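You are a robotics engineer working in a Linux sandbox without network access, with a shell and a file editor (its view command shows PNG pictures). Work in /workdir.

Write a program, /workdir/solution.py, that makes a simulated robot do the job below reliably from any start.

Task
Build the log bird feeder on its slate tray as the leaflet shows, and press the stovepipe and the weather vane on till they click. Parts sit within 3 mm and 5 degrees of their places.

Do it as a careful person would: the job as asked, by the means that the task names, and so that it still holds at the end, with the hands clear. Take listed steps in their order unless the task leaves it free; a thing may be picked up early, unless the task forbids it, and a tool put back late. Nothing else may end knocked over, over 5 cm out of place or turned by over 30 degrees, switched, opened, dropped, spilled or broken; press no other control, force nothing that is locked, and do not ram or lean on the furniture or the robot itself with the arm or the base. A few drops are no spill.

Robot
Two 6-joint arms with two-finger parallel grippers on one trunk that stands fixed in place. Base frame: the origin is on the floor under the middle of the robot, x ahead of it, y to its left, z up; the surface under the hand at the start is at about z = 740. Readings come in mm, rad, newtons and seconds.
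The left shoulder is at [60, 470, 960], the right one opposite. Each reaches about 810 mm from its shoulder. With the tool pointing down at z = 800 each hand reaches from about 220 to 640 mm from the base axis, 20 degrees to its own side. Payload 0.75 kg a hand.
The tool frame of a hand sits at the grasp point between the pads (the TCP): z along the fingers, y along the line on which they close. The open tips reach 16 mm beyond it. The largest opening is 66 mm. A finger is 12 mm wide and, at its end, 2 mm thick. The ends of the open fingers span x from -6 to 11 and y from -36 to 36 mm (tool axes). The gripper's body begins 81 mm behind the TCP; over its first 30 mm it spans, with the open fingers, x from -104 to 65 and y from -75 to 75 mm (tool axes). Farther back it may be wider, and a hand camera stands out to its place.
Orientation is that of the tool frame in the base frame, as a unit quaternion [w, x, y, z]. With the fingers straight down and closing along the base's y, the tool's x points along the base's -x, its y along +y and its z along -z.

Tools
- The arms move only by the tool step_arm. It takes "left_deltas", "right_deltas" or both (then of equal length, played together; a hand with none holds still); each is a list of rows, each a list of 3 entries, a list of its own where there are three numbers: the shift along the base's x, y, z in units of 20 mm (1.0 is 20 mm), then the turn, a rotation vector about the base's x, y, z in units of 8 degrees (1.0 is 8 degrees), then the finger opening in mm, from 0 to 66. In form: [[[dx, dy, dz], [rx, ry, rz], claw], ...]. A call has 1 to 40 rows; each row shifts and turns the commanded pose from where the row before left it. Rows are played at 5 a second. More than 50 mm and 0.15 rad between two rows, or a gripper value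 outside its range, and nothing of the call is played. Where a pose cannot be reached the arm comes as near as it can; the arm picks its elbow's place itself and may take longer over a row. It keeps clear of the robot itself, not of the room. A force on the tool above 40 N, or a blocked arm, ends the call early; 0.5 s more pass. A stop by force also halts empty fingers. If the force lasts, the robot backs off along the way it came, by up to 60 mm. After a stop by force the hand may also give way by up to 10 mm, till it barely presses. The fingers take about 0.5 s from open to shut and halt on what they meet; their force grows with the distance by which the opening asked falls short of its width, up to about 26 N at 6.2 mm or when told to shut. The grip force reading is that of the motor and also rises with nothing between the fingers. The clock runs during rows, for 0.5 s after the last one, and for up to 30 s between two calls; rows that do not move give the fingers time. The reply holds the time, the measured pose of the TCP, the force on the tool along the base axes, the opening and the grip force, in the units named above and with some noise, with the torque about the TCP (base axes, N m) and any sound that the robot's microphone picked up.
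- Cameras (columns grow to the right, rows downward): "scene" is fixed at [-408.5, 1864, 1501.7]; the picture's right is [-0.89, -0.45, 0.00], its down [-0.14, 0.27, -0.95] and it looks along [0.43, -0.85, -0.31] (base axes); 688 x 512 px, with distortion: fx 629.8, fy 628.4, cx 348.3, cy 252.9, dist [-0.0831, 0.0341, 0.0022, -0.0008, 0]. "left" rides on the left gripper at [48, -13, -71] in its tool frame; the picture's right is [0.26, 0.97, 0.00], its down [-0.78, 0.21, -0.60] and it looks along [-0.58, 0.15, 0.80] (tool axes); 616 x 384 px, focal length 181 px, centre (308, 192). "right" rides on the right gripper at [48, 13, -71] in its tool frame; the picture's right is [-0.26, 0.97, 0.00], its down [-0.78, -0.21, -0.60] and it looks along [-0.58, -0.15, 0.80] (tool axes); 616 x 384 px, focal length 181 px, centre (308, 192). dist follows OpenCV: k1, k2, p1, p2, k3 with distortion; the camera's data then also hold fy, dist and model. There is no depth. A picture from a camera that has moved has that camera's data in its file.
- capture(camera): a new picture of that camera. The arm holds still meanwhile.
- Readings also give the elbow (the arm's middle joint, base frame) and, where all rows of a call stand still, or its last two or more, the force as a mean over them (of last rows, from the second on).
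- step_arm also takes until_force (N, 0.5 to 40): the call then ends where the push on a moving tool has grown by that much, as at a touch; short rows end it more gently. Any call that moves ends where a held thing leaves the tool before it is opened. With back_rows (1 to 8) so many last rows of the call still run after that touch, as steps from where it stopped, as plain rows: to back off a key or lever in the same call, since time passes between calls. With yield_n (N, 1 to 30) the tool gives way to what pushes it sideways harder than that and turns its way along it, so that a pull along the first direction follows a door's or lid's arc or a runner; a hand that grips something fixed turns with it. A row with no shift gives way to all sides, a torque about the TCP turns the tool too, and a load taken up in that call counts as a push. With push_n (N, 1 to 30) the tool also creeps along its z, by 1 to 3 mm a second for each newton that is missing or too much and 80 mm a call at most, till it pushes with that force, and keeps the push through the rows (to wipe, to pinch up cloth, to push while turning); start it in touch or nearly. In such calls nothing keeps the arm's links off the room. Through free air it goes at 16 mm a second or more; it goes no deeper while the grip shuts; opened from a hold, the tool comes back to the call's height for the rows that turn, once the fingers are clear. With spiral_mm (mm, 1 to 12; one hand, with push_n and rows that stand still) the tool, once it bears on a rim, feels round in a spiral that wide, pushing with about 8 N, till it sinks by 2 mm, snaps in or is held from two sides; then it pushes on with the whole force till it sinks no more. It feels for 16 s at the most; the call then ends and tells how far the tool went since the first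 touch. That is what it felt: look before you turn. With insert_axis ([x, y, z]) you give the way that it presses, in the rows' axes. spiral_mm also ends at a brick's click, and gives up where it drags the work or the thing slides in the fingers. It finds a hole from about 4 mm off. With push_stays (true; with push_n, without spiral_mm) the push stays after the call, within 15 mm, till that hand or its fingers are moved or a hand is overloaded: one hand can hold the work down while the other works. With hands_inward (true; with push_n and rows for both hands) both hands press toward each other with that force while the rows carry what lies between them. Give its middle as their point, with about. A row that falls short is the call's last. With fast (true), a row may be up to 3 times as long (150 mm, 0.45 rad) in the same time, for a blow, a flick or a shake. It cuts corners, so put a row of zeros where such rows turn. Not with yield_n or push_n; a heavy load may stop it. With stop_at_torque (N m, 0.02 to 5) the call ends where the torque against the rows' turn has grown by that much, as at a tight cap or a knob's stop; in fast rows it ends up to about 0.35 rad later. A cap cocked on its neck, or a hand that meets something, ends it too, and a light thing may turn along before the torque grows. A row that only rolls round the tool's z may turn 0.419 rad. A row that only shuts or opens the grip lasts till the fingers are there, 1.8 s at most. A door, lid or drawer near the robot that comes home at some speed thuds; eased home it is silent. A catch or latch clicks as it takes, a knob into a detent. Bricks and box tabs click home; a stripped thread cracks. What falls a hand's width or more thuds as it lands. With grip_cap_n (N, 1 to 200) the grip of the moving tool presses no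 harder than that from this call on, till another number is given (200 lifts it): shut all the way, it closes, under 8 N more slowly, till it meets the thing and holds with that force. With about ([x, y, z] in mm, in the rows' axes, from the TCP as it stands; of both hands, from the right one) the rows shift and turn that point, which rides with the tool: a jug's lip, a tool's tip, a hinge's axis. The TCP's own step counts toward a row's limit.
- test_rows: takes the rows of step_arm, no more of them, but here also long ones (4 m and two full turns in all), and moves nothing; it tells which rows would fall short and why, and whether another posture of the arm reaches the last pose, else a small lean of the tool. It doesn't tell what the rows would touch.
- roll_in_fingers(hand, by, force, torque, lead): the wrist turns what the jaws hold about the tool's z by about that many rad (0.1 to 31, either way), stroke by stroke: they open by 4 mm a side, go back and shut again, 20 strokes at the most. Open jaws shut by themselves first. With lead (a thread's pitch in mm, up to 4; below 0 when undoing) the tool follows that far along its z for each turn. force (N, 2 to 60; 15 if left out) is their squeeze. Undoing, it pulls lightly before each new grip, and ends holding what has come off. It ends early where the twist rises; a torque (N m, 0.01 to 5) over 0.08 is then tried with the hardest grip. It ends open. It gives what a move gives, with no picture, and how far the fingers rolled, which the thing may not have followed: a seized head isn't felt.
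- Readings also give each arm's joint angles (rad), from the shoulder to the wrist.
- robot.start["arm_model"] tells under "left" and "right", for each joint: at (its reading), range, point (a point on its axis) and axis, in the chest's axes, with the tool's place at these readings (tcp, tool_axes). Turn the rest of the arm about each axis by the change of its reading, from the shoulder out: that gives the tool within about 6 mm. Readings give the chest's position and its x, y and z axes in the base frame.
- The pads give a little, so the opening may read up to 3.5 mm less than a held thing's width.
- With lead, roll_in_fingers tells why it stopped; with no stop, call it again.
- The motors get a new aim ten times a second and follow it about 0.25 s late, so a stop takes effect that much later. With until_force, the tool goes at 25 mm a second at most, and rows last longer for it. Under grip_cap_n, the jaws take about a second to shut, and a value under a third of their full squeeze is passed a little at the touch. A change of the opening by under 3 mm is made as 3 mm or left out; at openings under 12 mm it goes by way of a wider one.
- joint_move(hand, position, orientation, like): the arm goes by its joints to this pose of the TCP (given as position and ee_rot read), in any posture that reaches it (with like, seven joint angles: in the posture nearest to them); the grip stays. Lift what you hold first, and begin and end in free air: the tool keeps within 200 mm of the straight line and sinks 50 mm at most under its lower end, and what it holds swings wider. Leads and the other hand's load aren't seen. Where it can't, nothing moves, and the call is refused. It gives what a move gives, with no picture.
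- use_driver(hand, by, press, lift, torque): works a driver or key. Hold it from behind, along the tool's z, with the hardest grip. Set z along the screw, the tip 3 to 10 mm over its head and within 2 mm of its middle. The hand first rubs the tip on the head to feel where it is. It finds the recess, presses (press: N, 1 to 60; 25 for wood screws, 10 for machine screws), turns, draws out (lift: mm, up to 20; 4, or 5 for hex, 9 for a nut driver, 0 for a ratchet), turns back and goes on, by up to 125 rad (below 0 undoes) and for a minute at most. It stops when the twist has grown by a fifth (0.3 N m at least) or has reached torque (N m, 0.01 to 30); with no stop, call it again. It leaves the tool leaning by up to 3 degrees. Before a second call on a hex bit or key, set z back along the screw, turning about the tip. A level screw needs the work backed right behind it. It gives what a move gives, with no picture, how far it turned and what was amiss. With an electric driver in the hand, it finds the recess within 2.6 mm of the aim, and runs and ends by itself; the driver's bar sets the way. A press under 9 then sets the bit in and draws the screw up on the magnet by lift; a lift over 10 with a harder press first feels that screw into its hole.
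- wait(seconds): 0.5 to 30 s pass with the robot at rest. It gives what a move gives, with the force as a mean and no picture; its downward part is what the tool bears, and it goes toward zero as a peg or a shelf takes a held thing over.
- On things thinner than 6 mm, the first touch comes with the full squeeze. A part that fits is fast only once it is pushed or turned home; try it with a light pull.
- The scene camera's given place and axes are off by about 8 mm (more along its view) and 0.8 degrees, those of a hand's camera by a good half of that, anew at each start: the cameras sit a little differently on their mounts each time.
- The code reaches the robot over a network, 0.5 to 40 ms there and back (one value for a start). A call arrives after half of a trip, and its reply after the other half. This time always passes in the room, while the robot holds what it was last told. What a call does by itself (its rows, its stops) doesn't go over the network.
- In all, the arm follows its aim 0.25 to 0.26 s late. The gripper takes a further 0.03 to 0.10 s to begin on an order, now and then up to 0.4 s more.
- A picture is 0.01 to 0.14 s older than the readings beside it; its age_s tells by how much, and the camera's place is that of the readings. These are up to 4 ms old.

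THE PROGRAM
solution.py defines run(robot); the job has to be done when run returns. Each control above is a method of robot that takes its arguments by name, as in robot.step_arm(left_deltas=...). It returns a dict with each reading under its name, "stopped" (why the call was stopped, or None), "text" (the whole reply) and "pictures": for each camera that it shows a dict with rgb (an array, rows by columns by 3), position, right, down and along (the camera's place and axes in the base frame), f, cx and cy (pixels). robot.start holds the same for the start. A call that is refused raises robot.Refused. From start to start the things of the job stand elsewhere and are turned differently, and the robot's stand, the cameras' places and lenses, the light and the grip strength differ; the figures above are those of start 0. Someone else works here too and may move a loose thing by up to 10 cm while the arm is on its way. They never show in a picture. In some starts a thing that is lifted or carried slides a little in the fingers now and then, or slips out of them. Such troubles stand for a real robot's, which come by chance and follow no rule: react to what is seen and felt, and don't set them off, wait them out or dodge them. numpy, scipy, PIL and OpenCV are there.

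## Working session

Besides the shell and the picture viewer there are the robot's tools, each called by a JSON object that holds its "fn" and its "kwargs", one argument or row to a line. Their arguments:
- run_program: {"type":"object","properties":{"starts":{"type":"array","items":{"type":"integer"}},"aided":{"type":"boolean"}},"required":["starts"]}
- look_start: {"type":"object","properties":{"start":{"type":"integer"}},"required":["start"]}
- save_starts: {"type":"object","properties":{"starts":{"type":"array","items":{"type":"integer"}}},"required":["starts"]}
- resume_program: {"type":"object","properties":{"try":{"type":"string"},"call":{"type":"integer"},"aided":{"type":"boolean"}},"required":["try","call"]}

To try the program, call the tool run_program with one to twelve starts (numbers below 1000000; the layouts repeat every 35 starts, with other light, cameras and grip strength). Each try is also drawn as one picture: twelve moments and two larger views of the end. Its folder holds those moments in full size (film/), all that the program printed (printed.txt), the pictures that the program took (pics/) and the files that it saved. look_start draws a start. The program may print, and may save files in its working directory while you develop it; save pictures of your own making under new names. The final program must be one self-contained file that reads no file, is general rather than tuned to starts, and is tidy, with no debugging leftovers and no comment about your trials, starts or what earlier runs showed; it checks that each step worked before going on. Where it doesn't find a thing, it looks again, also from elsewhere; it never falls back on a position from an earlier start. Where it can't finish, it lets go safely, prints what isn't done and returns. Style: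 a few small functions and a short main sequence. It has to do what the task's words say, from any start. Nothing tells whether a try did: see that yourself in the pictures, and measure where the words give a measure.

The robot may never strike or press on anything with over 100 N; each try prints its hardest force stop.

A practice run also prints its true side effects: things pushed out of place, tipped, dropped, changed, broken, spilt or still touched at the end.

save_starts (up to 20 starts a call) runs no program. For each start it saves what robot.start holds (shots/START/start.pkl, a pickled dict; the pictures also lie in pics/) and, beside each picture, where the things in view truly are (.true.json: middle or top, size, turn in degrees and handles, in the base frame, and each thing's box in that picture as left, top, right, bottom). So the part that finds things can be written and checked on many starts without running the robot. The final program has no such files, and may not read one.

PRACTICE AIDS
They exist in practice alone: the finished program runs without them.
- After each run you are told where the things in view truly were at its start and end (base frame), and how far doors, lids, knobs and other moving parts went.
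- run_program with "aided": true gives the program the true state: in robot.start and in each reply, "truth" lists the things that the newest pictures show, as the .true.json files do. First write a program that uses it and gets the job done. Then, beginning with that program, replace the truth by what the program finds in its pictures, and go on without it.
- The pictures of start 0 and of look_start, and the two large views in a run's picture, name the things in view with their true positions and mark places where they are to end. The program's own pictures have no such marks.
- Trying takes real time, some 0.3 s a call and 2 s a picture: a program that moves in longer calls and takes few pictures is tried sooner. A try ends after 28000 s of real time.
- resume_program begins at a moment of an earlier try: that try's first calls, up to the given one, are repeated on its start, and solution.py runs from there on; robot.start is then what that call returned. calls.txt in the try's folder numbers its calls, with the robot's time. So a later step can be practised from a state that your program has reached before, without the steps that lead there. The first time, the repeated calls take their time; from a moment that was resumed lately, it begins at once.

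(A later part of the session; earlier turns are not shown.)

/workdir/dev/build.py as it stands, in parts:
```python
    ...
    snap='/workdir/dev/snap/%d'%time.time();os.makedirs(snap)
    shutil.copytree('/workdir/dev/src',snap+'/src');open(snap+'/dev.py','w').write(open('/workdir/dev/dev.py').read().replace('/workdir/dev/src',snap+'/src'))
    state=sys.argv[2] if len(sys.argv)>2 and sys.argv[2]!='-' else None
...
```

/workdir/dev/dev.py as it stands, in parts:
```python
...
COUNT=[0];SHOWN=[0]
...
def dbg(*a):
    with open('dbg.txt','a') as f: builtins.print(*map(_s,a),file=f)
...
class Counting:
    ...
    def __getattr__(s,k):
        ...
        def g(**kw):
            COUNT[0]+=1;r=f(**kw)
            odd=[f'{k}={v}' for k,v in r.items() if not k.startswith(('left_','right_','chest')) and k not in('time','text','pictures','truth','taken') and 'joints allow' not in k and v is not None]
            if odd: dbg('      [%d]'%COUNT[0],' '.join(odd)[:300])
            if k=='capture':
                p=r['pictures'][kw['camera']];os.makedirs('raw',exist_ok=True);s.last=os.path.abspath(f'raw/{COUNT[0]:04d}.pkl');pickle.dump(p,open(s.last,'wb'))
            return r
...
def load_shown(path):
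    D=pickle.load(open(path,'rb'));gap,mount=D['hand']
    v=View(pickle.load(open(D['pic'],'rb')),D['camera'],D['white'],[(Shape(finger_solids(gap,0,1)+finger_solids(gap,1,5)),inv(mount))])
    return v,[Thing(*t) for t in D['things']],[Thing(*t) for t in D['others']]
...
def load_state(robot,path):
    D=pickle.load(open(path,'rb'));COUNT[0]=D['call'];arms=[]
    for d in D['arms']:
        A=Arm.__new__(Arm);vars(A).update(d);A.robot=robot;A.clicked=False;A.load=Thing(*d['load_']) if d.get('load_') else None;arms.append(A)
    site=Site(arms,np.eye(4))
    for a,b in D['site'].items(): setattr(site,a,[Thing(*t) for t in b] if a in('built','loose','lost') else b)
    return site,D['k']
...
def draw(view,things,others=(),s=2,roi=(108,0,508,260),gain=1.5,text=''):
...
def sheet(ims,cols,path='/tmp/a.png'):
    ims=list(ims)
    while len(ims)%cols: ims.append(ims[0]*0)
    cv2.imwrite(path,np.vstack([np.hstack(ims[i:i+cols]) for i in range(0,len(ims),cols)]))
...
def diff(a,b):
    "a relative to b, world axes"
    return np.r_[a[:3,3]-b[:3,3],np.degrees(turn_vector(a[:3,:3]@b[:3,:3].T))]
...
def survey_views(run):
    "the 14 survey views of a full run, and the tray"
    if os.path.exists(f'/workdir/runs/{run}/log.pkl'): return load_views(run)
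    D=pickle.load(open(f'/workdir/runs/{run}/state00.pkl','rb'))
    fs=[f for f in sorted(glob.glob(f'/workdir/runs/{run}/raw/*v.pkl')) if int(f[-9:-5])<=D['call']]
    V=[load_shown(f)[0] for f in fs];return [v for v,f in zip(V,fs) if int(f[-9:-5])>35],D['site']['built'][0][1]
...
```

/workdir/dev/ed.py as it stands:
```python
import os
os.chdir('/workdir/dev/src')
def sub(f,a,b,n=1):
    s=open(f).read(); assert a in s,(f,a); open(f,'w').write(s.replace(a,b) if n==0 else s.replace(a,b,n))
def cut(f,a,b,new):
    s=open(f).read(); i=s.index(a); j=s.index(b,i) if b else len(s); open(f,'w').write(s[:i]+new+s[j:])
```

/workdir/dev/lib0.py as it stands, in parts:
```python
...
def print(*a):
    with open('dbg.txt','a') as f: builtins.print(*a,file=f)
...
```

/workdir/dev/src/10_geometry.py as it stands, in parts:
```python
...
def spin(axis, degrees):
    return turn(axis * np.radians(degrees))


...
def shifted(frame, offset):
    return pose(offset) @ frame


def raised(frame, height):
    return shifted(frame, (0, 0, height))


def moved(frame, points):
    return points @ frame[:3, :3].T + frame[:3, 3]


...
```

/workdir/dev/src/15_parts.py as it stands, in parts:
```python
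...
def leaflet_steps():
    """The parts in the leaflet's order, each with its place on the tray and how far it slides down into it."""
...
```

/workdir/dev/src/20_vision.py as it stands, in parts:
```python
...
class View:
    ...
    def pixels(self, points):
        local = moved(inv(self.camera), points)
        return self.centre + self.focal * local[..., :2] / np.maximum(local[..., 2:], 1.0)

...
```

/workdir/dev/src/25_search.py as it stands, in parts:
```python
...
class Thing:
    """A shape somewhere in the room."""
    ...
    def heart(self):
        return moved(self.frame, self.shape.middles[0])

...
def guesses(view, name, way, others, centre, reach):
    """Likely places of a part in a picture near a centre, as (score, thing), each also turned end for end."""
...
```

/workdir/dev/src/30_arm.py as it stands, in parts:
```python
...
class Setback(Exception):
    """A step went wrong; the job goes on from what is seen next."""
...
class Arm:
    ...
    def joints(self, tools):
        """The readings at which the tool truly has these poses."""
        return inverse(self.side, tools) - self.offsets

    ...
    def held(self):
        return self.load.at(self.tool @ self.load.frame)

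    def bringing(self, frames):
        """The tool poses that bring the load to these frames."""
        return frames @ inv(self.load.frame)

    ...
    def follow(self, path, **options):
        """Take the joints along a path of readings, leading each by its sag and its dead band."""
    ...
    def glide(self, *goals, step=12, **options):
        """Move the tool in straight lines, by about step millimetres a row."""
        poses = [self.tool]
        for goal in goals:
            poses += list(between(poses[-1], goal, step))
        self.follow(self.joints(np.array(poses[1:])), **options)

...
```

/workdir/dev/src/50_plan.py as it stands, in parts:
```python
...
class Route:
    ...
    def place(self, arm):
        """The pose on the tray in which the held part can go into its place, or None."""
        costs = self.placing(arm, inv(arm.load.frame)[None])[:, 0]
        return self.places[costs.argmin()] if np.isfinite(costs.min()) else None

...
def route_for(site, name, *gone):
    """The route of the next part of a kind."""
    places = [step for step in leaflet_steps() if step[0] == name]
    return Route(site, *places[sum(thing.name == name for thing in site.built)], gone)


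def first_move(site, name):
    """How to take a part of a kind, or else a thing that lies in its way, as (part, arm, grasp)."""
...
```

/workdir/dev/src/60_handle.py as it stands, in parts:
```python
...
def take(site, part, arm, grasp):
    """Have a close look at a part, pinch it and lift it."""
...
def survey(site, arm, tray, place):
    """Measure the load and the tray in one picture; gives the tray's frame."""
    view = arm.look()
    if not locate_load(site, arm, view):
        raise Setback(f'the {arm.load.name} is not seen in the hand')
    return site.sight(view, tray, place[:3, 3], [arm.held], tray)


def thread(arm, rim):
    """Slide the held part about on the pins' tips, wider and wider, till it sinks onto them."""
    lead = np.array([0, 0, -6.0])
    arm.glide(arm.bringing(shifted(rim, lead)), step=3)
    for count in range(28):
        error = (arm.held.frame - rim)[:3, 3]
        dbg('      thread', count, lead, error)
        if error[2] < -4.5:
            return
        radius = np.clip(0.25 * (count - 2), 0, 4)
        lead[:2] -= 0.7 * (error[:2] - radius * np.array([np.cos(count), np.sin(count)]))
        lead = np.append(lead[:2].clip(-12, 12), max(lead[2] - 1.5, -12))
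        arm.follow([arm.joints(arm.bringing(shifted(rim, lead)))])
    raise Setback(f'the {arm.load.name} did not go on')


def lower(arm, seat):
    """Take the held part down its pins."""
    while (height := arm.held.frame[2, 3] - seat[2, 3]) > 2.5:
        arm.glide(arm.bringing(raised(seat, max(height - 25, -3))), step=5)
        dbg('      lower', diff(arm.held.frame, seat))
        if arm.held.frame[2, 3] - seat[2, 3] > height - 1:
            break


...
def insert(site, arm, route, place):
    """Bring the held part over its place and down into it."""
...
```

```bash
cd /workdir; grep -v "stops so far" runs/029_start20/dbg.txt | sed -n '/^STEP 5 /,/^STEP 7/p' | cut -c1-80 | grep -v "settle\|look\|gap" ; grep -h "threaded" runs/029_start2*/dbg.txt | cut -c13-60 | paste - - -
```

```text
STEP 5 short log call 542 t 976 cpu 75
  start short log [582.3 305.8 751.6] left cost 0.6 grasp 0.1 direct
    load 0.97 [2.7 0.8 -0.8 0.0 0.2 -0.2]
    load 0.93 [-0.0 -0.0 -0.0 -0.1 0.0 0.1]
    sight 0.81 [0.3 -1.3 -0.5 0.4 0.1 0.2]
    load 0.97 [0.0 0.0 0.1 0.2 -0.0 -0.0]
    sight 0.84 [-0.1 -0.4 0.2 0.1 0.0 0.0]
      thread 0 [0.0 0.0 -6.0] [2.1 -2.1 -1.1]
      thread 1 [-1.4 1.5 -7.5] [0.9 -1.4 -0.4]
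      thread 2 [-2.1 2.4 -9.0] [0.9 -1.0 -0.4]
      thread 3 [-2.7 3.1 -10.5] [0.8 -0.5 -0.4]
      thread 4 [-3.4 3.5 -12.0] [0.7 -0.3 -0.5]
      thread 5 [-4.2 3.4 -12.0] [0.1 0.3 -0.6]
      thread 6 [-4.1 2.7 -12.0] [0.3 0.4 -0.9]
      thread 7 [-3.6 2.2 -12.0] [0.4 0.3 -0.9]
      thread 8 [-3.2 2.5 -12.0] [0.4 0.4 -0.9]
      thread 9 [-3.6 3.3 -12.0] [0.4 0.3 -0.9]
      thread 10 [-5.0 3.6 -12.0] [-0.6 0.5 -0.8]
      thread 11 [-5.8 2.5 -12.0] [-0.5 0.6 -1.2]
      thread 12 [-5.4 0.5 -12.0] [-0.5 0.6 -1.3]
      thread 13 [-3.6 -0.9 -12.0] [-0.0 0.4 -1.4]
      thread 14 [-1.8 -0.4 -12.0] [0.1 0.1 -1.4]
      thread 15 [-1.6 1.6 -12.0] [-0.1 -0.0 -1.0]
      thread 16 [-3.3 3.1 -12.0] [-0.1 0.3 -0.9]
      thread 17 [-5.6 2.2 -12.0] [-0.5 0.5 -1.1]
      thread 18 [-6.0 -0.6 -12.0] [-0.4 0.4 -1.5]
      thread 19 [-3.9 -3.0 -12.0] [0.0 0.1 -1.6]
      thread 20 [-1.1 -2.6 -12.0] [0.5 -0.4 -1.4]
      thread 21 [-0.3 0.2 -12.0] [2.4 -0.9 -0.9]
      thread 22 [-3.5 3.2 -12.0] [1.2 0.7 -1.0]
      thread 23 [-7.1 2.6 -12.0] [-1.6 2.6 -2.8]
      thread 24 [-7.5 -1.6 -12.0] [-3.4 2.9 -16.2]
    load 0.97 [0.2 -0.1 -1.0 -0.3 -0.5 0.9]
    sight 0.77 [-0.6 0.7 -0.5 -0.1 -0.6 -0.0]
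    threaded [1.3 -0.5 -14.5 -1.1 -0.3 -0.4]
      lower [-0.8 1.6 33.3 0.8 0.9 0.1]
      lower [-0.9 1.6 5.3 0.8 1.2 0.0]
      lower [0.5 0.7 1.9 0.4 0.5 -0.0]
    sight 0.91 [1.4 1.4 1.4 0.4 -0.0 -0.1]
    inspect 0.94 [-0.4 0.6 -0.8 0.3 -0.2 -0.6]
STEP 6 long log call 588 t 1045 cpu 78
  start long log [308.9 428.5 751.9] left cost 2.6 grasp 0.7 direct
    load 0.91 [2.1 -0.0 1.3 -0.5 -0.2 -0.2]
    load 0.88 [-0.3 0.0 -0.0 -0.2 0.3 -0.2]
    sight 0.90 [-0.9 -2.0 -0.3 0.4 -0.1 -0.1]
    load 0.89 [-0.1 0.0 -0.0 0.2 0.1 0.1]
    sight 0.89 [-0.1 -0.3 0.4 0.1 -0.1 -0.0]
      thread 0 [0.0 0.0 -6.0] [2.4 -0.4 0.5]
      thread 1 [-1.6 0.3 -7.5] [2.0 -0.1 0.6]
      thread 2 [-3.1 0.3 -9.0] [0.6 0.6 -0.3]
      thread 3 [-3.5 -0.1 -10.5] [0.7 0.8 -0.9]
      thread 4 [-4.1 -0.7 -12.0] [0.8 0.8 -1.0]
      thread 5 [-4.9 -1.5 -12.0] [0.9 0.8 -1.0]
      thread 6 [-5.4 -2.6 -12.0] [0.9 0.8 -1.1]
      thread 7 [-5.4 -3.4 -12.0] [1.1 0.9 -1.2]
      thread 8 [-5.5 -3.4 -12.0] [1.1 0.9 -1.2]
      thread 9 [-6.4 -3.0 -12.0] [1.2 0.8 -1.2]
      thread 10 [-8.4 -3.0 -12.0] [-0.2 1.4 -1.2]
      thread 11 [-9.4 -4.8 -12.0] [-0.1 1.5 -1.5]
      thread 12 [-9.4 -7.4 -12.0] [0.4 1.2 -2.1]
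      thread 13 [-8.1 -9.2 -12.0] [0.7 1.1 -2.2]
      thread 14 [-6.9 -9.2 -12.0] [1.2 0.6 -16.2]
    load 0.86 [0.2 -0.1 -0.3 -0.2 -0.2 0.4]
    sight 0.87 [0.8 -0.7 -0.4 0.0 -0.0 -0.2]
    threaded [0.4 1.2 -15.3 -0.1 0.4 0.3]
      lower [0.6 0.9 20.6 -0.2 0.3 -0.7]
      lower [0.8 0.5 -0.1 -0.8 0.5 -0.7]
    sight 0.88 [2.0 -1.4 -0.2 0.1 -0.0 -0.5]
    inspect 0.83 [-0.1 -0.2 0.3 0.6 0.2 0.5]
STEP 7 long log call 624 t 1111 cpu 81
 [-0.3 0.4 -5.0 -1.0 0.3 -0.1]	 [0.3 0.2 -8.8 -1.4 0.3 -0.0]	 [1.0 -0.4 -10.0 0.3 -0.2 0.1]
 [1.3 -0.5 -14.5 -1.1 -0.3 -0.4]	 [0.4 1.2 -15.3 -0.1 0.4 0.3]	 [-1.3 -2.4 -9.8 -0.0 0.6 0.1]
 [-0.3 -0.2 -12.7 -0.7 -0.6 0.2]	 [-1.2 0.8 -8.0 -0.8 -1.9 -0.8]	 [2.0 0.9 -10.7 0.1 -1.0 0.0]
 [-0.3 -1.7 -4.1 -0.2 -0.2 -0.1]	 [-1.0 -0.6 -2.8 -0.5 1.7 0.1]	 [0.9 0.3 -6.6 -0.0 -0.1 0.2]
 [2.2 1.8 -5.2 -0.0 1.7 0.2]	 [0.3 0.5 -6.0 0.0 -0.6 0.3]	 [0.4 -1.2 -3.3 0.5 0.2 0.0]
 [0.1 -0.1 -12.6 0.5 -0.2 -0.1]	 [-1.2 0.4 -10.8 0.4 0.6 0.1]	 [0.6 0.1 -11.8 1.3 1.1 -0.1]
 [1.7 -0.3 -9.3 0.8 -0.2 0.2]	 [1.2 2.2 -11.0 0.4 -0.9 0.3]	 [-1.3 0.9 -9.2 0.1 0.7 -0.2]
 [-1.9 0.3 -6.3 2.0 0.8 0.1]	 [0.1 0.8 -6.1 -0.0 0.4 -0.2]	 [-0.0 -1.4 -6.2 0.5 -0.6 0.1]
 [-0.2 -2.3 -4.8 4.4 -0.9 0.0]	 [-0.5 -0.7 -6.5 -0.1 0.3 0.2]	
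```

```bash
cd /workdir; python - <<'E'
s=open('/workdir/dev/dev.py').read()
s=s.replace("""if not k.startswith(('left_','right_','chest'))""","""if not k.startswith(('left_','right_','chest','stops so far','stopped in'))""")
open('/workdir/dev/dev.py','w').write(s)
E
cat > solution.py <<'E'
import sys; sys.path.insert(0,'/workdir/dev')
from dev import *
def run(robot):
    robot=Counting(robot);site,k=load_state(robot,'/workdir/runs/029_start20/state06.pkl')
    name=list(leaflet_steps())[k][0]
    part,arm,grasp=first_move(site,name);take(site,part,arm,grasp)
    route=route_for(site,name);place=route.place(arm);rim=raised(place,route.slide)
    site.go(arm,arm.bringing(site.tray.frame@raised(rim,HOVER)));tray=survey(site,arm,site.tray.frame,place)
    def again(tray):
        arm.glide(arm.bringing(tray@raised(rim,7)),step=5,rests=2);return survey(site,arm,tray,place)
    tray=again(tray);lead=np.zeros(2)
    aims=[(0,0)]*3+[(r*np.cos(a),r*np.sin(a)) for r,n in ((1.5,6),(2.7,10),(3.8,10)) for a in np.arange(n)*2*np.pi/n]
    for dither in (0,2.5):
      for aim in aims:
        R=tray@rim;to=lambda x,y,z:arm.joints(arm.bringing(shifted(R,(*(lead+aim+(x,y)),z))))
        arm.follow([to(0,0,4)]*2);up=diff(arm.held.frame,R)
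        arm.follow([to(0,0,-1),to(0,0,-4),to(0,0,-8)]);e=diff(arm.held.frame,R);f=arm.reply[arm.side+'_force'][2]
        if e[2]>-4.5 and dither:
            arm.follow([to(dither*np.cos(a),dither*np.sin(a),-9) for a in np.arange(9)*np.pi/4]+[to(0,0,-9)])
        e2=diff(arm.held.frame,R)
        dbg('PECK',np.array(aim),'up',up[:3],'down',e[[0,1,2,5]],'%.0f'%f,e2[:3] if dither else '','IN' if e2[2]<-4.5 else '')
        if e2[2]<-4.5: tray=again(tray)
        else: lead-=0.5*(e[:2]-aim)
E
python - <<'E'
import pickle
for r,k in (('029_start20',6),('029_start26',15)): print(pickle.load(open(f'/workdir/runs/{r}/state{k:02d}.pkl','rb'))['call'])
E
```

```text
588
648
```

{"fn": "resume_program", "kwargs": {
  "try": "029_start20",
  "call": 588
}}

```text
start 20: the program ran to its end; ended at 1535 s after 209 calls; force stops 2, the hardest at 48 N; side effects: feeder log00 is still touched; picture: runs/030_start20/film.png
truly, at the start (base frame, mm): birch perch middle [341.0, 32.0, 746.0], turned 73.0 degrees; birch perch middle [393.0, 33.0, 746.0], turned -95.0 degrees; long log middle [311.0, 430.0, 752.0], turned -97.0 degrees; long log middle [389.0, 398.0, 752.0], turned -86.0 degrees; short log middle [318.0, 171.0, 752.0], turned -91.0 degrees; short log middle [383.0, 248.0, 752.0], turned -97.0 degrees; long log middle [436.0, 458.0, 752.0], turned -93.0 degrees; long log middle [489.0, 426.0, 752.0], turned -96.0 degrees; short log middle [657.0, 226.0, 752.0], turned 83.0 degrees; short log middle [648.0, 38.0, 752.0], turned 62.0 degrees; long log middle [621.0, 459.0, 752.0], turned 27.0 degrees; long log middle [703.0, 324.0, 752.0], turned -179.0 degrees; short log middle [458.0, 253.0, 752.0], turned -122.0 degrees; short log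 middle [583.0, 305.0, 752.0], turned -78.0 degrees; red gable middle [516.0, -188.0, 789.0], turned -89.0 degrees; green gable middle [580.0, -179.0, 789.0], turned -88.0 degrees
truly, at the end (base frame, mm): birch perch middle [517.0, -44.0, 776.0], turned 4.0 degrees; birch perch middle [503.0, 141.0, 776.0], turned 4.0 degrees; long log middle [522.0, 67.0, 864.0], turned 94.0 degrees; long log middle [475.0, 45.0, 766.0], turned 94.0 degrees; short log middle [318.0, 171.0, 752.0], turned -91.0 degrees; short log middle [513.0, 3.0, 778.0], turned 4.0 degrees; long log middle [544.0, 50.0, 766.0], turned -86.0 degrees; long log middle [311.0, -35.0, 752.0], turned -122.0 degrees; short log middle [657.0, 226.0, 752.0], turned 83.0 degrees; short log middle [648.0, 38.0, 752.0], turned 62.0 degrees; long log middle [621.0, 459.0, 752.0], turned 27.0 degrees; long log middle [703.0, 324.0, 752.0], turned -179.0 degrees; short log middle [458.0, 253.0, 752.0], turned -122.0 degrees; short log middle [506.0, 92.0, 778.0], turned 4.0 degrees; red gable middle [516.0, -188.0, 789.0], turned -89.0 degrees; shingled roof middle [385.0, -246.0, 773.0], turned 139.0 degrees
```

```bash
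cd /workdir; grep "PECK" runs/030*/dbg.txt | cut -c6-; grep sight runs/030*/dbg.txt | cut -c15- | paste - - -
```

```text
[0.0 0.0] up [1.4 0.9 1.8] down [1.4 0.5 -0.7 -0.2] 12  
[0.0 0.0] up [0.0 0.6 3.3] down [0.8 1.0 -1.1 -0.5] 11  
[0.0 0.0] up [1.2 -1.0 7.1] down [1.8 -0.4 -0.5 -0.2] 14  
[1.5 0.0] up [0.5 -0.2 3.8] down [1.8 -0.5 -0.4 -0.3] 11  
[0.8 1.3] up [-1.7 2.4 3.3] down [-1.0 2.9 -12.8 -0.3] 3  IN
[-0.7 1.3] up [-1.5 1.2 3.6] down [-0.5 0.9 -0.9 -0.7] 11  
[-1.5 0.0] up [-3.6 1.2 3.3] down [-1.7 0.5 -0.9 -0.3] 10  
[-0.8 -1.3] up [-0.5 -1.9 9.2] down [0.6 -2.6 0.1 -0.3] 12  
[0.8 -1.3] up [-2.1 -1.0 2.3] down [-0.2 -1.8 0.0 -0.6] 9  
[2.7 0.0] up [1.4 -1.7 10.6] down [2.3 -1.5 -0.1 -0.5] 9  
[2.2 1.6] up [1.0 0.5 4.5] down [0.2 1.0 -3.5 -0.6] 9  
[0.8 2.6] up [-2.2 3.8 -3.8] down [-1.8 3.8 -11.6 -0.7] 4  IN
[-0.8 2.6] up [0.2 5.9 3.8] down [-0.7 3.3 -7.8 -0.4] 5  IN
[-2.2 1.6] up [-3.3 2.9 3.8] down [-1.1 2.7 -9.2 -0.1] 4  IN
[-2.7 0.0] up [-2.4 2.0 3.9] down [-1.4 2.8 -10.4 -0.1] 3  IN
[-2.2 -1.6] up [-1.5 -0.1 3.9] down [-1.8 0.5 -0.9 -0.4] 9  
[-0.8 -2.6] up [-0.8 0.2 0.1] down [0.6 0.1 -0.6 -0.4] 10  
[0.8 -2.6] up [-1.6 -1.7 3.1] down [0.4 -3.6 -0.3 -0.4] 10  
[2.2 -1.6] up [0.4 -3.3 5.8] down [1.0 -3.6 -0.5 -0.8] 9  
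[3.8 0.0] up [4.1 2.5 5.8] down [4.4 1.3 -0.8 -0.5] 10  
[3.1 2.2] up [2.5 2.6 3.2] down [2.9 1.2 -1.1 -0.7] 12  
[1.2 3.6] up [-0.8 3.2 -2.6] down [-0.5 3.3 -9.5 -0.5] 3  IN
[-1.2 3.6] up [-0.8 5.2 3.6] down [-1.2 3.4 -7.9 -0.1] 4  IN
[-3.1 2.2] up [-3.9 3.9 3.6] down [-2.4 2.8 -1.0 -0.8] 10  
[-3.8 0.0] up [-6.6 2.2 0.3] down [-4.4 -0.5 -0.4 -0.5] 10  
[-3.1 -2.2] up [-2.9 -1.0 8.7] down [-2.3 -2.5 -0.5 -0.7] 9  
[-1.2 -3.6] up [-2.5 -2.2 4.2] down [-1.4 -4.2 -0.7 -0.5] 11  
[1.2 -3.6] up [-1.5 -3.9 5.8] down [-0.5 -4.2 -0.7 -0.7] 8  
[3.1 -2.2] up [3.5 0.3 4.2] down [4.7 -1.8 -0.7 -0.3] 10  
[0.0 0.0] up [-0.2 1.6 3.8] down [-0.7 2.9 -11.7 -0.3] 3 [-0.7 2.9 -11.7] IN
[0.0 0.0] up [-1.0 1.8 3.3] down [-1.1 2.2 -10.8 -0.6] 4 [-1.1 2.2 -10.8] IN
[0.0 0.0] up [-0.7 2.1 5.1] down [-1.1 2.3 -11.5 -0.5] 3 [-1.1 2.3 -11.5] IN
[1.5 0.0] up [0.0 1.6 3.3] down [0.7 1.4 -4.0 -0.4] 9 [0.5 1.7 -9.9] IN
[0.8 1.3] up [-0.2 3.7 3.8] down [-0.9 3.2 -13.1 -0.6] 3 [-0.9 3.2 -13.1] IN
[-0.7 1.3] up [-2.3 3.1 2.7] down [-1.0 2.2 -5.2 -0.2] 6 [-1.0 2.2 -5.2] IN
[-1.5 0.0] up [-2.7 2.9 0.5] down [-1.5 2.4 -7.4 -0.1] 6 [-1.5 2.4 -7.4] IN
[-0.8 -1.3] up [-2.2 1.1 -0.2] down [-1.5 1.8 -8.9 -0.4] 3 [-1.5 1.8 -8.9] IN
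[0.8 -1.3] up [-0.7 1.0 4.3] down [1.1 0.9 -1.8 -0.4] 14 [-0.6 1.4 -8.5] IN
[2.7 0.0] up [0.7 2.9 -1.1] down [0.5 1.4 -3.7 -0.7] 10 [1.1 1.8 -10.3] IN
[2.2 1.6] up [1.8 4.4 3.5] down [-0.6 3.4 -12.5 -0.7] 2 [-0.6 3.4 -12.5] IN
[0.8 2.6] up [0.2 5.9 3.7] down [-0.3 3.1 -9.4 -0.6] 3 [-0.3 3.1 -9.4] IN
[-0.8 2.6] up [-3.5 3.5 4.1] down [-2.1 2.8 -0.9 -0.9] 9 [-1.2 3.2 -9.9] IN
[-2.2 1.6] up [-2.2 2.5 14.4] down [-1.9 3.1 -4.0 -0.9] 7 [-1.5 3.2 -8.2] IN
[-2.7 0.0] up [-3.4 2.1 0.7] down [-2.1 1.0 -3.9 -0.9] 6 [-1.6 2.1 -10.1] IN
[-2.2 -1.6] up [-9.1 8.2 -1.1] down [-9.0 4.5 5.7 -0.5] 7 [-8.5 4.3 6.8] 
[-0.8 -2.6] up [-11.4 6.0 6.1] down [-9.0 3.8 3.7 -0.7] 6 [-8.9 6.8 -7.5] IN
[0.8 -2.6] up [-27.6 21.1 -2.6] down [-25.2 18.6 -11.2 -0.7] 3 [-25.2 18.6 -11.2] IN
[2.2 -1.6] up [-22.0 20.1 -3.3] down [-19.2 15.8 -1.9 -0.4] 3 [-21.5 18.8 -13.7] IN
[3.8 0.0] up [-23.2 19.4 -4.4] down [-18.6 16.0 -4.2 -0.5] 5 [-19.7 19.0 -9.4] IN
[3.1 2.2] up [-23.4 20.8 -9.6] down [-19.8 18.6 -12.0 -0.6] 2 [-19.8 18.6 -12.0] IN
[1.2 3.6] up [-22.5 20.0 -4.7] down [-17.4 16.7 -1.3 -0.7] 6 [-18.1 19.9 -2.7] 
[-1.2 3.6] up [-20.0 20.8 -1.1] down [-18.0 18.8 -2.7 -0.4] 6 [-18.6 19.4 -5.7] IN
[-3.1 2.2] up [-23.0 19.0 -5.6] down [-21.4 18.3 -22.3 -0.4] 1 [-21.4 18.3 -22.3] IN
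[-3.8 0.0] up [-21.9 16.9 -2.9] down [-20.6 12.7 -3.8 -0.6] 3 [-19.1 15.5 -1.7] 
[-3.1 -2.2] up [-24.5 17.3 -12.7] down [-22.3 15.1 -18.9 -0.2] 1 [-22.3 15.1 -18.9] IN
[-1.2 -3.6] up [-23.1 16.7 -7.1] down [-18.6 13.1 1.3 -0.6] 6 [-24.0 16.2 -24.0] IN
[1.2 -3.6] up [-21.9 17.0 -8.4] down [-23.6 16.1 -26.5 -0.3] 0 [-23.6 16.1 -26.5] IN
[3.1 -2.2] up [-23.7 18.1 -12.2] down [-22.8 15.8 -27.3 -0.6] 2 [-22.8 15.8 -27.3] IN
 [-1.0 -2.1 -0.2 0.4 -0.1 -0.1]	 [-0.1 -0.1 -0.0 0.1 -0.0 -0.0]	 [0.2 0.1 0.0 -0.1 0.0 -0.1]
 [-0.7 1.0 0.3 0.0 0.0 0.0]	 [0.1 -0.1 0.1 -0.0 -0.0 0.1]	 [0.1 0.0 0.1 0.1 -0.0 -0.0]
 [-0.1 -0.1 0.0 -0.0 -0.0 0.0]	 [-0.1 0.1 -0.0 -0.0 0.0 0.0]	 [0.0 0.1 0.1 0.0 0.0 -0.0]
 [0.0 -0.0 -0.2 -0.1 0.0 0.0]	 [0.1 -0.1 0.1 0.1 -0.0 -0.0]	 [-0.2 0.3 -0.2 -0.0 -0.0 -0.0]
 [0.8 -0.3 0.3 0.0 0.0 -0.2]	 [-0.1 0.1 0.3 0.0 -0.0 -0.0]	 [0.1 -0.2 -0.5 0.0 0.1 0.0]
 [0.0 0.1 0.1 -0.1 -0.0 -0.0]	 [-0.4 -0.4 -0.1 -0.1 -0.1 0.1]	 [0.7 0.0 -0.3 0.0 0.1 -0.4]
 [1.1 -0.1 0.1 0.0 -0.0 -0.5]	 [-0.3 0.1 0.0 -0.0 -0.0 0.0]	 [0.0 -0.2 0.1 0.0 -0.0 0.0]
 [-0.4 1.0 -0.1 0.0 0.0 0.3]	 [-0.3 1.0 -0.4 -0.1 -0.1 0.5]	 [0.6 -0.2 0.2 -0.1 0.0 0.2]
 [-2.3 2.4 -0.1 -0.1 -0.1 1.6]	 [-0.2 6.4 -0.3 0.0 -0.0 4.3]	 [-0.1 0.4 0.1 -0.1 -0.0 0.2]
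 [-0.0 -0.2 -0.1 -0.0 0.0 -0.1]	 [0.1 0.2 0.0 0.1 -0.1 0.0]	 [0.1 -0.1 -0.0 -0.1 0.0 -0.1]
 [0.1 0.2 0.2 0.0 -0.1 0.1]	 [-0.7 0.2 -1.8 0.1 0.2 -0.0]	 [0.5 -0.3 1.7 -0.2 -0.1 0.1]
 [0.1 -0.2 0.0 -0.0 0.0 -0.0]	 [-0.1 0.3 0.0 0.1 0.1 -0.1]	
```

```bash
cd /workdir; ls runs/030_start20/shown | grep load.jpg | head -5 | xargs; grep "load" runs/030_start20/dbg.txt | head -8; cat > /tmp/t.py <<'E'
import sys; sys.path.insert(0,'/workdir/dev')
from dev import *
fs=sorted(glob.glob('/workdir/runs/030_start20/shown/*load.pkl'))
ims=[]
for f in (fs[1],fs[2]):
    v,T,O=load_shown(f);_,F,O2=load_shown(f.replace('load','sight'))
    c=v.pixels(T[0].heart);x0,y0=int(c[0]-85),max(int(c[1]-150),0)
    ims.append(draw(v,F+T,O2[:-1],s=3.6,roi=(x0,y0,x0+170,y0+230),gain=1.6))
sheet(ims,2)
E
python /tmp/t.py
```

```text
0596_load.jpg 0599_load.jpg 0601_load.jpg 0613_load.jpg 0629_load.jpg
    load 0.89 [1.7 1.1 1.1 -0.6 -0.4 -0.5]
    load 0.90 [-0.2 0.0 -0.0 -0.1 0.3 -0.0]
    load 0.89 [-0.0 0.0 -0.0 0.1 0.0 0.1]
    load 0.93 [0.1 -0.1 -0.6 -0.3 -0.4 -0.0]
    load 0.86 [1.1 0.1 -0.9 1.0 -4.3 0.5]
    load 0.88 [0.2 -0.1 -0.1 -0.2 -0.3 0.2]
    load 0.86 [-0.3 -0.0 0.1 -0.0 1.5 0.1]
    load 0.91 [-0.1 0.0 0.1 0.1 0.9 0.1]
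```

View /tmp/a.png

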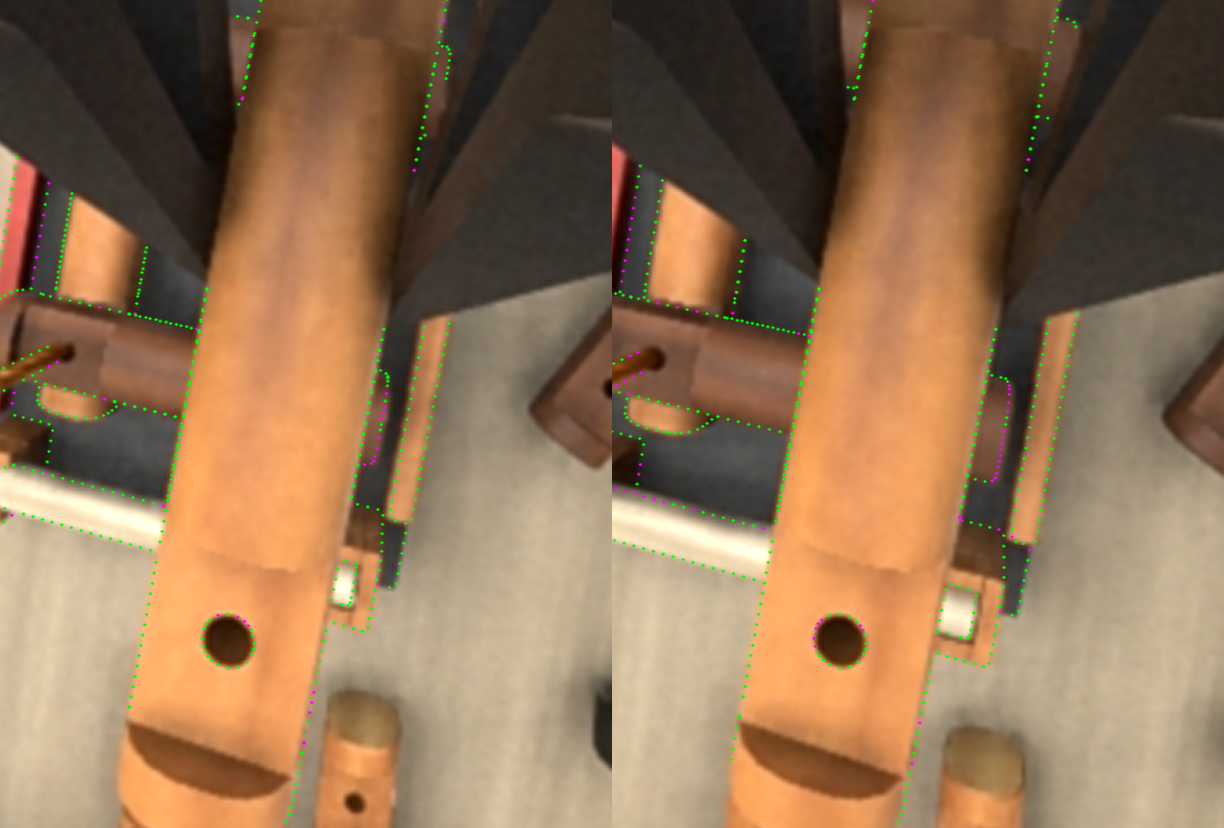

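```bash
cd /workdir/dev; cat > e_.py <<'E'
from ed import *
cut('60_handle.py','def thread(','def lower(','''def thread(arm, rim):
    """Circle with the held part on the pins' tips, wider and wider, till it sinks onto them."""
    centre = np.array([0, 0, -8.0])
    arm.glide(arm.bringing(raised(rim, -7)), step=3)
    for count in range(24):
        error = (arm.held.frame - rim)[:3, 3]
        dbg('      thread', count, centre, error)
        if error[2] < -4.5:
            return
        centre[:2] = (centre - (0.3 if count else 0.7) * error)[:2].clip(-6, 6)
        leads = [centre + (2 + count / 4) * spin(Z, 130 * count + angle) @ X for angle in (0, 45, 90)]
        arm.follow([arm.joints(arm.bringing(shifted(rim, lead))) for lead in leads])
    raise Setback(f'the {arm.load.name} did not go on')


''')
E
python e_.py; cd ..; cat > /tmp/sol.py <<'E'
import sys; sys.path.insert(0,'/workdir/dev')
from dev import *
def run(robot):
    robot=Counting(robot);site,k=load_state(robot,'STATE')
    name=list(leaflet_steps())[k][0]
    part,arm,grasp=first_move(site,name);take(site,part,arm,grasp)
    route=route_for(site,name);place=route.place(arm);rim=raised(place,route.slide)
    site.go(arm,arm.bringing(site.tray.frame@raised(rim,HOVER)));tray=survey(site,arm,site.tray.frame,place)
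    for bias in [(0,0),(2,0),(0,2),(-2,0),(0,-2),(0,0),(2,2),(-2,-2),(2,-2),(-2,2)]:
        arm.glide(arm.bringing(tray@raised(rim,7)),step=5,rests=2);tray=survey(site,arm,tray,place);c=COUNT[0];t0=tray
        try: thread(arm,shifted(tray@rim,(*bias,0)));ok='IN'
        except Setback: ok='NO'
        e=diff(arm.held.frame,tray@rim);tray=survey(site,arm,tray,place)
        dbg('TRY',bias,ok,COUNT[0]-c-2,e[:3],'seen',diff(arm.held.frame,tray@rim),'tray',diff(tray,t0)[[0,1,5]])
        arm.glide(arm.bringing(tray@raised(rim,HOVER)),step=5,rests=2);tray=survey(site,arm,tray,place)
E
sed 's#STATE#/workdir/runs/029_start20/state06.pkl#' /tmp/sol.py > solution.py
```

```text
(no output)
```

{"fn": "resume_program", "kwargs": {
  "try": "029_start20",
  "call": 588
}}

```text
start 20: the program ran to its end; ended at 1379 s after 104 calls; force stops 0; side effects: feeder log00 is still touched; picture: runs/031_start20/film.png
truly, at the start (base frame, mm): birch perch middle [341.0, 32.0, 746.0], turned 73.0 degrees; birch perch middle [393.0, 33.0, 746.0], turned -95.0 degrees; long log middle [311.0, 430.0, 752.0], turned -97.0 degrees; long log middle [389.0, 398.0, 752.0], turned -86.0 degrees; short log middle [318.0, 171.0, 752.0], turned -91.0 degrees; short log middle [383.0, 248.0, 752.0], turned -97.0 degrees; long log middle [436.0, 458.0, 752.0], turned -93.0 degrees; long log middle [489.0, 426.0, 752.0], turned -96.0 degrees; short log middle [657.0, 226.0, 752.0], turned 83.0 degrees; short log middle [648.0, 38.0, 752.0], turned 62.0 degrees; long log middle [621.0, 459.0, 752.0], turned 27.0 degrees; long log middle [703.0, 324.0, 752.0], turned -179.0 degrees; short log middle [458.0, 253.0, 752.0], turned -122.0 degrees; short log middle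 [583.0, 305.0, 752.0], turned -78.0 degrees; red gable middle [516.0, -188.0, 789.0], turned -89.0 degrees; green gable middle [580.0, -179.0, 789.0], turned -88.0 degrees
truly, at the end (base frame, mm): birch perch middle [514.0, -55.0, 776.0], turned -5.0 degrees; birch perch middle [530.0, 129.0, 776.0], turned -5.0 degrees; long log middle [557.0, 31.0, 876.0], turned 84.0 degrees; long log middle [488.0, 40.0, 766.0], turned 85.0 degrees; short log middle [318.0, 171.0, 752.0], turned -91.0 degrees; short log middle [518.0, -8.0, 778.0], turned -5.0 degrees; long log middle [556.0, 33.0, 766.0], turned -95.0 degrees; long log middle [311.0, -35.0, 752.0], turned -122.0 degrees; short log middle [657.0, 226.0, 752.0], turned 83.0 degrees; short log middle [648.0, 38.0, 752.0], turned 62.0 degrees; long log middle [621.0, 459.0, 752.0], turned 27.0 degrees; long log middle [703.0, 324.0, 752.0], turned -179.0 degrees; short log middle [458.0, 253.0, 752.0], turned -122.0 degrees; short log middle [527.0, 81.0, 778.0], turned -5.0 degrees; red gable middle [516.0, -188.0, 789.0], turned -89.0 degrees; green gable middle [580.0, -179.0, 789.0], turned -88.0 degrees
```

```bash
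cd /workdir; grep "TRY" runs/031*/dbg.txt; sed 's#STATE#/workdir/runs/029_start26/state15.pkl#' /tmp/sol.py > solution.py
```

```text
TRY (0 0) IN 4 [-0.1 1.8 -7.3] seen [0.5 0.8 -7.2 0.0 -0.4 -0.1] tray [0.7 -0.1 -0.3]
TRY (2 0) IN 2 [2.3 0.6 -13.2] seen [1.0 -0.2 -12.6 2.1 -0.0 -0.1] tray [2.1 -0.7 -0.1]
TRY (0 2) IN 2 [-1.0 3.1 -11.0] seen [0.4 1.4 -10.5 1.3 0.1 -0.2] tray [0.1 0.0 0.2]
TRY (-2 0) IN 1 [-0.9 3.4 -5.8] seen [0.5 1.6 -5.6 -0.2 -1.0 -0.7] tray [-0.2 -0.1 0.1]
TRY (0 -2) IN 5 [2.0 0.4 -10.9] seen [1.7 -0.3 -10.2 -0.1 -1.3 0.0] tray [1.3 -0.4 -0.4]
TRY (0 0) IN 5 [0.7 1.4 -11.1] seen [1.6 -0.3 -10.7 0.3 -0.2 0.2] tray [0.5 0.4 -0.2]
TRY (2 2) IN 0 [-0.2 1.5 -13.0] seen [1.0 -0.3 -13.0 -0.3 0.3 -0.5] tray [0.2 -0.1 0.0]
TRY (-2 -2) IN 5 [-0.1 1.0 -10.5] seen [1.0 -0.2 -10.0 0.0 -0.9 -0.1] tray [0.3 0.3 -0.1]
TRY (2 -2) IN 7 [0.9 1.5 -5.2] seen [0.2 0.9 -4.8 -0.1 -1.3 0.0] tray [1.9 -0.9 -0.6]
TRY (-2 2) IN 2 [-1.3 3.9 -6.5] seen [0.2 1.6 -5.9 0.3 -0.8 -0.1] tray [-0.3 0.6 0.2]
```

{"fn": "resume_program", "kwargs": {
  "try": "029_start26",
  "call": 648
}}

```text
start 26: the program ran to its end; ended at 1550 s after 169 calls; force stops 0; side effects: feeder front is still touched; picture: runs/032_start26/film.png
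truly, at the start (base frame, mm): birch perch middle [291.0, -111.0, 746.0], turned -54.0 degrees; birch perch middle [568.0, -76.0, 746.0], turned 82.0 degrees; long log middle [260.0, 345.0, 752.0], turned -71.0 degrees; long log middle [336.0, 413.0, 752.0], turned 86.0 degrees; short log middle [262.0, 86.0, 752.0], turned -77.0 degrees; short log middle [337.0, 150.0, 752.0], turned -97.0 degrees; long log middle [392.0, 389.0, 752.0], turned 85.0 degrees; long log middle [440.0, 332.0, 752.0], turned -92.0 degrees; short log middle [384.0, 155.0, 752.0], turned -89.0 degrees; short log middle [538.0, 138.0, 752.0], turned -123.0 degrees; long log middle [494.0, 287.0, 752.0], turned -90.0 degrees; long log middle [540.0, 355.0, 752.0], turned -92.0 degrees; short log middle [755.0, 335.0, 752.0], turned 75.0 degrees; short log middle [612.0, 141.0, 752.0], turned 92.0 degrees; red gable middle [432.0, -262.0, 789.0], turned -88.0 degrees; green gable middle [526.0, -314.0, 789.0], turned -114.0 degrees
truly, at the end (base frame, mm): birch perch middle [456.0, -147.0, 776.0], turned -179.0 degrees; birch perch middle [451.0, 39.0, 776.0], turned -179.0 degrees; long log middle [419.0, -55.0, 789.0], turned 91.0 degrees; long log middle [419.0, -55.0, 813.0], turned -89.0 degrees; short log middle [455.0, -99.0, 778.0], turned -179.0 degrees; short log middle [453.0, -9.0, 778.0], turned -179.0 degrees; long log middle [489.0, -54.0, 789.0], turned 91.0 degrees; long log middle [417.0, -54.0, 766.0], turned -89.0 degrees; short log middle [455.0, -99.0, 801.0], turned -179.0 degrees; short log middle [453.0, -10.0, 801.0], turned 1.0 degrees; long log middle [488.0, -54.0, 766.0], turned 92.0 degrees; long log middle [489.0, -53.0, 813.0], turned -89.0 degrees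; short log middle [453.0, -10.0, 825.0], turned 1.0 degrees; short log middle [455.0, -99.0, 825.0], turned 2.0 degrees; red gable middle [422.0, -59.0, 914.0], turned 92.0 degrees; green gable middle [489.0, -54.0, 875.0], turned 91.0 degrees
```

```bash
cd /workdir; grep "TRY" runs/032*/dbg.txt
```

```text
TRY (0 0) IN 4 [-2.2 2.6 -6.7] seen [-1.1 0.3 -6.2 -2.1 0.2 1.0] tray [-0.4 -0.2 0.0]
TRY (2 0) IN 20 [1.8 3.3 -5.8] seen [3.8 2.2 -3.4 -6.1 5.3 5.4] tray [-2.9 -2.1 1.7]
TRY (0 2) IN 3 [-1.9 1.6 -10.1] seen [-0.8 0.8 -8.8 -0.8 -0.8 -0.5] tray [0.2 -0.4 0.1]
TRY (-2 0) IN 3 [-3.6 0.9 -5.9] seen [-2.3 0.0 -6.1 0.1 -1.4 -0.0] tray [-0.1 -0.3 0.0]
TRY (0 -2) IN 20 [-1.1 0.5 -10.1] seen [-0.8 1.0 -8.6 2.3 1.4 0.2] tray [-0.2 -0.4 -0.1]
TRY (0 0) IN 6 [-1.5 1.9 -7.4] seen [-0.8 0.0 -7.1 -1.5 0.1 0.4] tray [0.3 0.0 0.1]
TRY (2 2) IN 11 [-1.6 1.5 -6.8] seen [-0.9 -0.1 -6.2 -0.9 -0.4 0.5] tray [-0.2 -0.2 -0.1]
TRY (-2 -2) IN 14 [-2.9 -2.3 -5.5] seen [-0.5 -0.2 -5.0 4.5 -0.0 0.0] tray [-1.4 -1.2 0.5]
TRY (2 -2) IN 17 [0.4 -2.3 -6.4] seen [-0.2 0.1 -5.1 6.3 3.3 -0.8] tray [0.2 -0.2 -0.1]
TRY (-2 2) IN 3 [-3.6 1.4 -7.5] seen [-1.4 0.1 -7.4 -1.3 -1.5 1.2] tray [-0.0 -0.1 0.1]
```

```bash
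cd /workdir; ls runs | tail -4; grep -n "def thread" -A16 dev/src/60_handle.py; grep -l "slipped\|left the tool\|thud" runs/*/dbg.txt; cat > /tmp/t.py <<'E'
import sys; sys.path.insert(0,'/workdir/dev')
from dev import *
for run in ('029_start26','029_start20'):
    V,tray=survey_views(run);D=pickle.load(open(f'/workdir/runs/{run}/state00.pkl','rb'));L=[Thing(*t) for t in D['site']['built']+D['site']['loose']]
    p=[t for t in L if t.name=='pipe'][0];O=[t for t in L if t is not p and t.name!='vane']
    leads=sorted([(s,t,i) for i,v in enumerate(V[:14]) for s,t in guesses(v,'pipe',0,O,v.camera[:3,3],300)],key=merit,reverse=True)
    print(run,p.heart,len(leads),' '.join('%.2f@%.0f,%.0f/%d%s'%(s,*t.heart[:2],i,'*' if norm(t.heart-p.heart)<25 else '') for s,t,i in leads[:45]))
E
python /tmp/t.py
```

```text
029_start26
030_start20
031_start20
032_start26
86:def thread(arm, rim):
87-    """Circle with the held part on the pins' tips, wider and wider, till it sinks onto them."""
88-    centre = np.array([0, 0, -8.0])
89-    arm.glide(arm.bringing(raised(rim, -7)), step=3)
90-    for count in range(24):
91-        error = (arm.held.frame - rim)[:3, 3]
92-        dbg('      thread', count, centre, error)
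93-        if error[2] < -4.5:
94-            return
95-        centre[:2] = (centre - (0.3 if count else 0.7) * error)[:2].clip(-6, 6)
96-        leads = [centre + (2 + count / 4) * spin(Z, 130 * count + angle) @ X for angle in (0, 45, 90)]
97-        arm.follow([arm.joints(arm.bringing(shifted(rim, lead))) for lead in leads])
98-    raise Setback(f'the {arm.load.name} did not go on')
99-
100-
101-def lower(arm, seat):
102-    """Take the held part down its pins."""
029_start26 [ 680.83 -393.01  750.01] 136 0.85@509,60/0 0.70@529,-147/10 0.69@387,-159/7 0.68@743,-178/9 0.67@529,-158/10 0.65@387,51/1 0.65@550,-319/10 0.65@665,-392/10* 0.64@383,-149/7 0.64@384,41/1 0.64@213,148/5 0.63@501,-167/11 0.63@667,-249/8 0.63@509,60/0 0.62@664,-249/8 0.61@370,186/5 0.61@370,179/5 0.61@553,-312/10 0.60@382,-154/12 0.60@382,-144/12 0.59@704,-256/10 0.59@662,-382/10* 0.59@666,-248/9 0.59@213,141/5 0.58@524,57/5 0.57@528,51/4 0.57@541,-340/8 0.57@757,-168/9 0.56@375,-331/11 0.56@538,-347/8 0.56@673,-241/9 0.56@496,37/13 0.56@528,44/4 0.55@546,-349/11 0.55@208,-180/7 0.55@476,42/12 0.55@662,-401/11* 0.54@217,-174/11 0.54@686,-385/10* 0.54@371,-317/11 0.53@504,-167/11 0.53@700,-256/10 0.53@749,-263/10 0.53@683,-375/10* 0.53@676,-402/9*
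029_start20 [663.96 -90.6  751.15] 164 0.82@571,-62/11 0.80@645,-101/13* 0.80@568,-69/11 0.80@656,-76/7* 0.79@652,-97/13* 0.77@432,-58/9 0.76@662,-108/11* 0.75@234,16/6 0.74@428,-48/9 0.71@660,-73/7* 0.71@655,-94/11* 0.70@232,294/0 0.70@742,-172/12 0.70@517,-75/8 0.68@243,-125/9 0.68@433,154/1 0.68@429,144/1 0.67@433,-43/6 0.66@749,-179/12 0.66@234,79/6 0.66@666,-89/10* 0.66@230,27/6 0.65@652,-93/10* 0.64@528,-68/8 0.64@255,211/5 0.62@556,165/5 0.61@655,-95/12* 0.61@251,207/5 0.61@662,-99/12* 0.61@725,-167/13 0.60@430,-36/6 0.60@230,62/6 0.60@234,48/6 0.59@749,76/12 0.58@225,301/0 0.57@260,-153/13 0.57@236,-125/9 0.57@230,51/6 0.57@575,152/4 0.57@538,-236/8 0.56@402,211/5 0.56@657,463/5 0.56@260,-146/13 0.56@468,-110/8 0.56@538,-225/8
```

```bash
cd /workdir; cat > /tmp/t.py <<'E'
import sys; sys.path.insert(0,'/workdir/dev')
from dev import *
ims=[]
fs=[f for f in sorted(glob.glob('/workdir/runs/02[3-8]*/shown/*.pkl')) if pickle.load(open(f,'rb'))['things'][-1][0]=='pipe' and 'sight' not in f]
print([f[14:-4].replace('shown/','') for f in fs])
sel=[f for f in fs if 'pick' in f][:2]+[f for f in fs if 'load' in f][:3]+[f for f in fs if 'inspect' in f][:3]
for f in sel:
    v,T,O=load_shown(f);c=v.pixels(moved(T[-1].frame,np.array([0,0,21.])));h=int(5800/moved(inv(v.camera),T[-1].heart)[2])
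    x0,y0=int(c[0]-h),max(int(c[1]-h),0)
    ims.append(cv2.resize(draw(v,T,O,s=330/(2*h),roi=(x0,y0,x0+2*h,y0+2*h),gain=1.8,text=f[-16:-4]),(330,330)))
sheet(ims,4)
E
python /tmp/t.py
```

```text
Traceback (most recent call last):
  File "/tmp/t.py", line 4, in <module>
    fs=[f for f in sorted(glob.glob('/workdir/runs/02[3-8]*/shown/*.pkl')) if pickle.load(open(f,'rb'))['things'][-1][0]=='pipe' and 'sight' not in f]
                                                                              ~~~~~~~~~~~~~~~~~~~~~~~~~~~~~~~~~~~^^^^
IndexError: list index out of range
```

View /tmp/a.png

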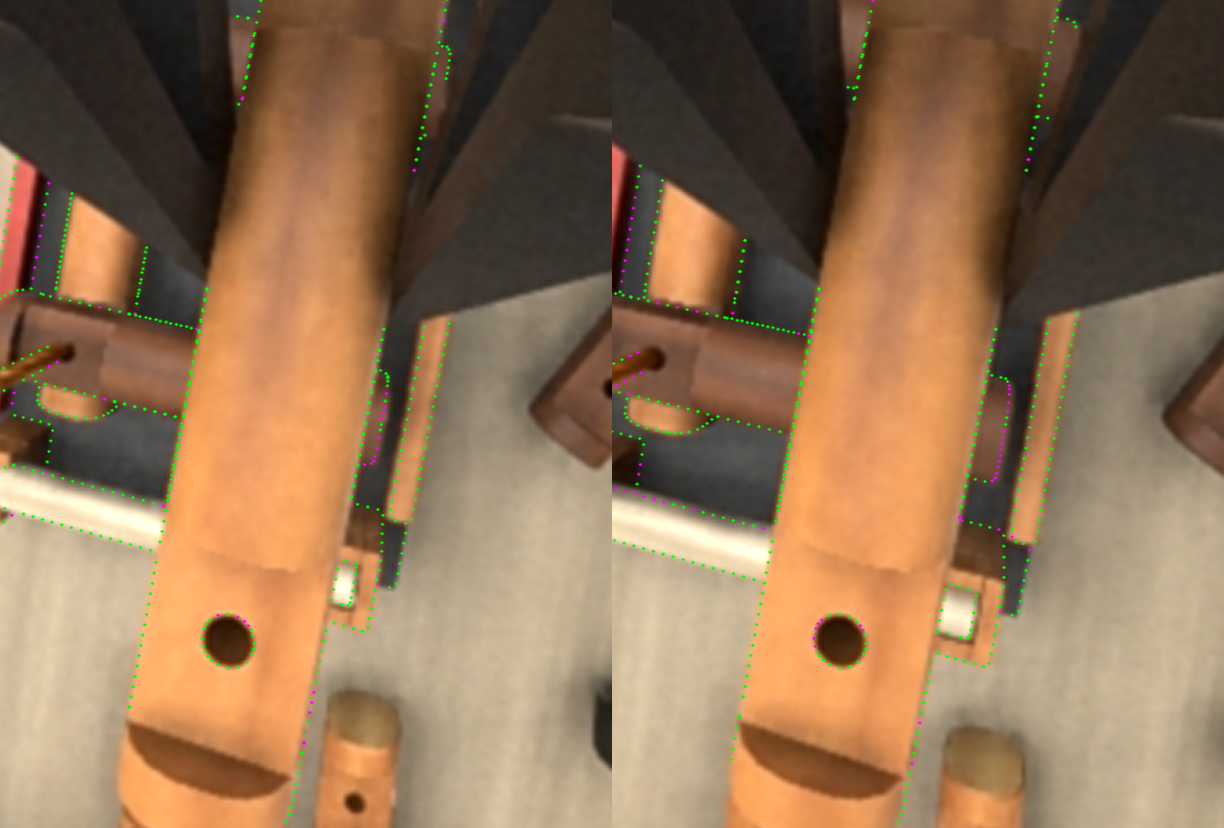

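```bash
cd /workdir; sed -i "s/if pickle.load(open(f,'rb'))\['things'\]\[-1\]\[0\]=='pipe'/if [t[0] for t in pickle.load(open(f,'rb'))['things']]==['pipe']/" /tmp/t.py; python /tmp/t.py
```

```text
['024_start0/0499_pick', '024_start0/0504_load', '024_start0/0506_load', '024_start0/0508_load', '024_start0/0510_load', '024_start0/0512_load', '024_start0/0516_load', '024_start0/0520_load', '024_start0/0523_load', '024_start0/0528_inspect', '024_start0/0530_inspect']
```

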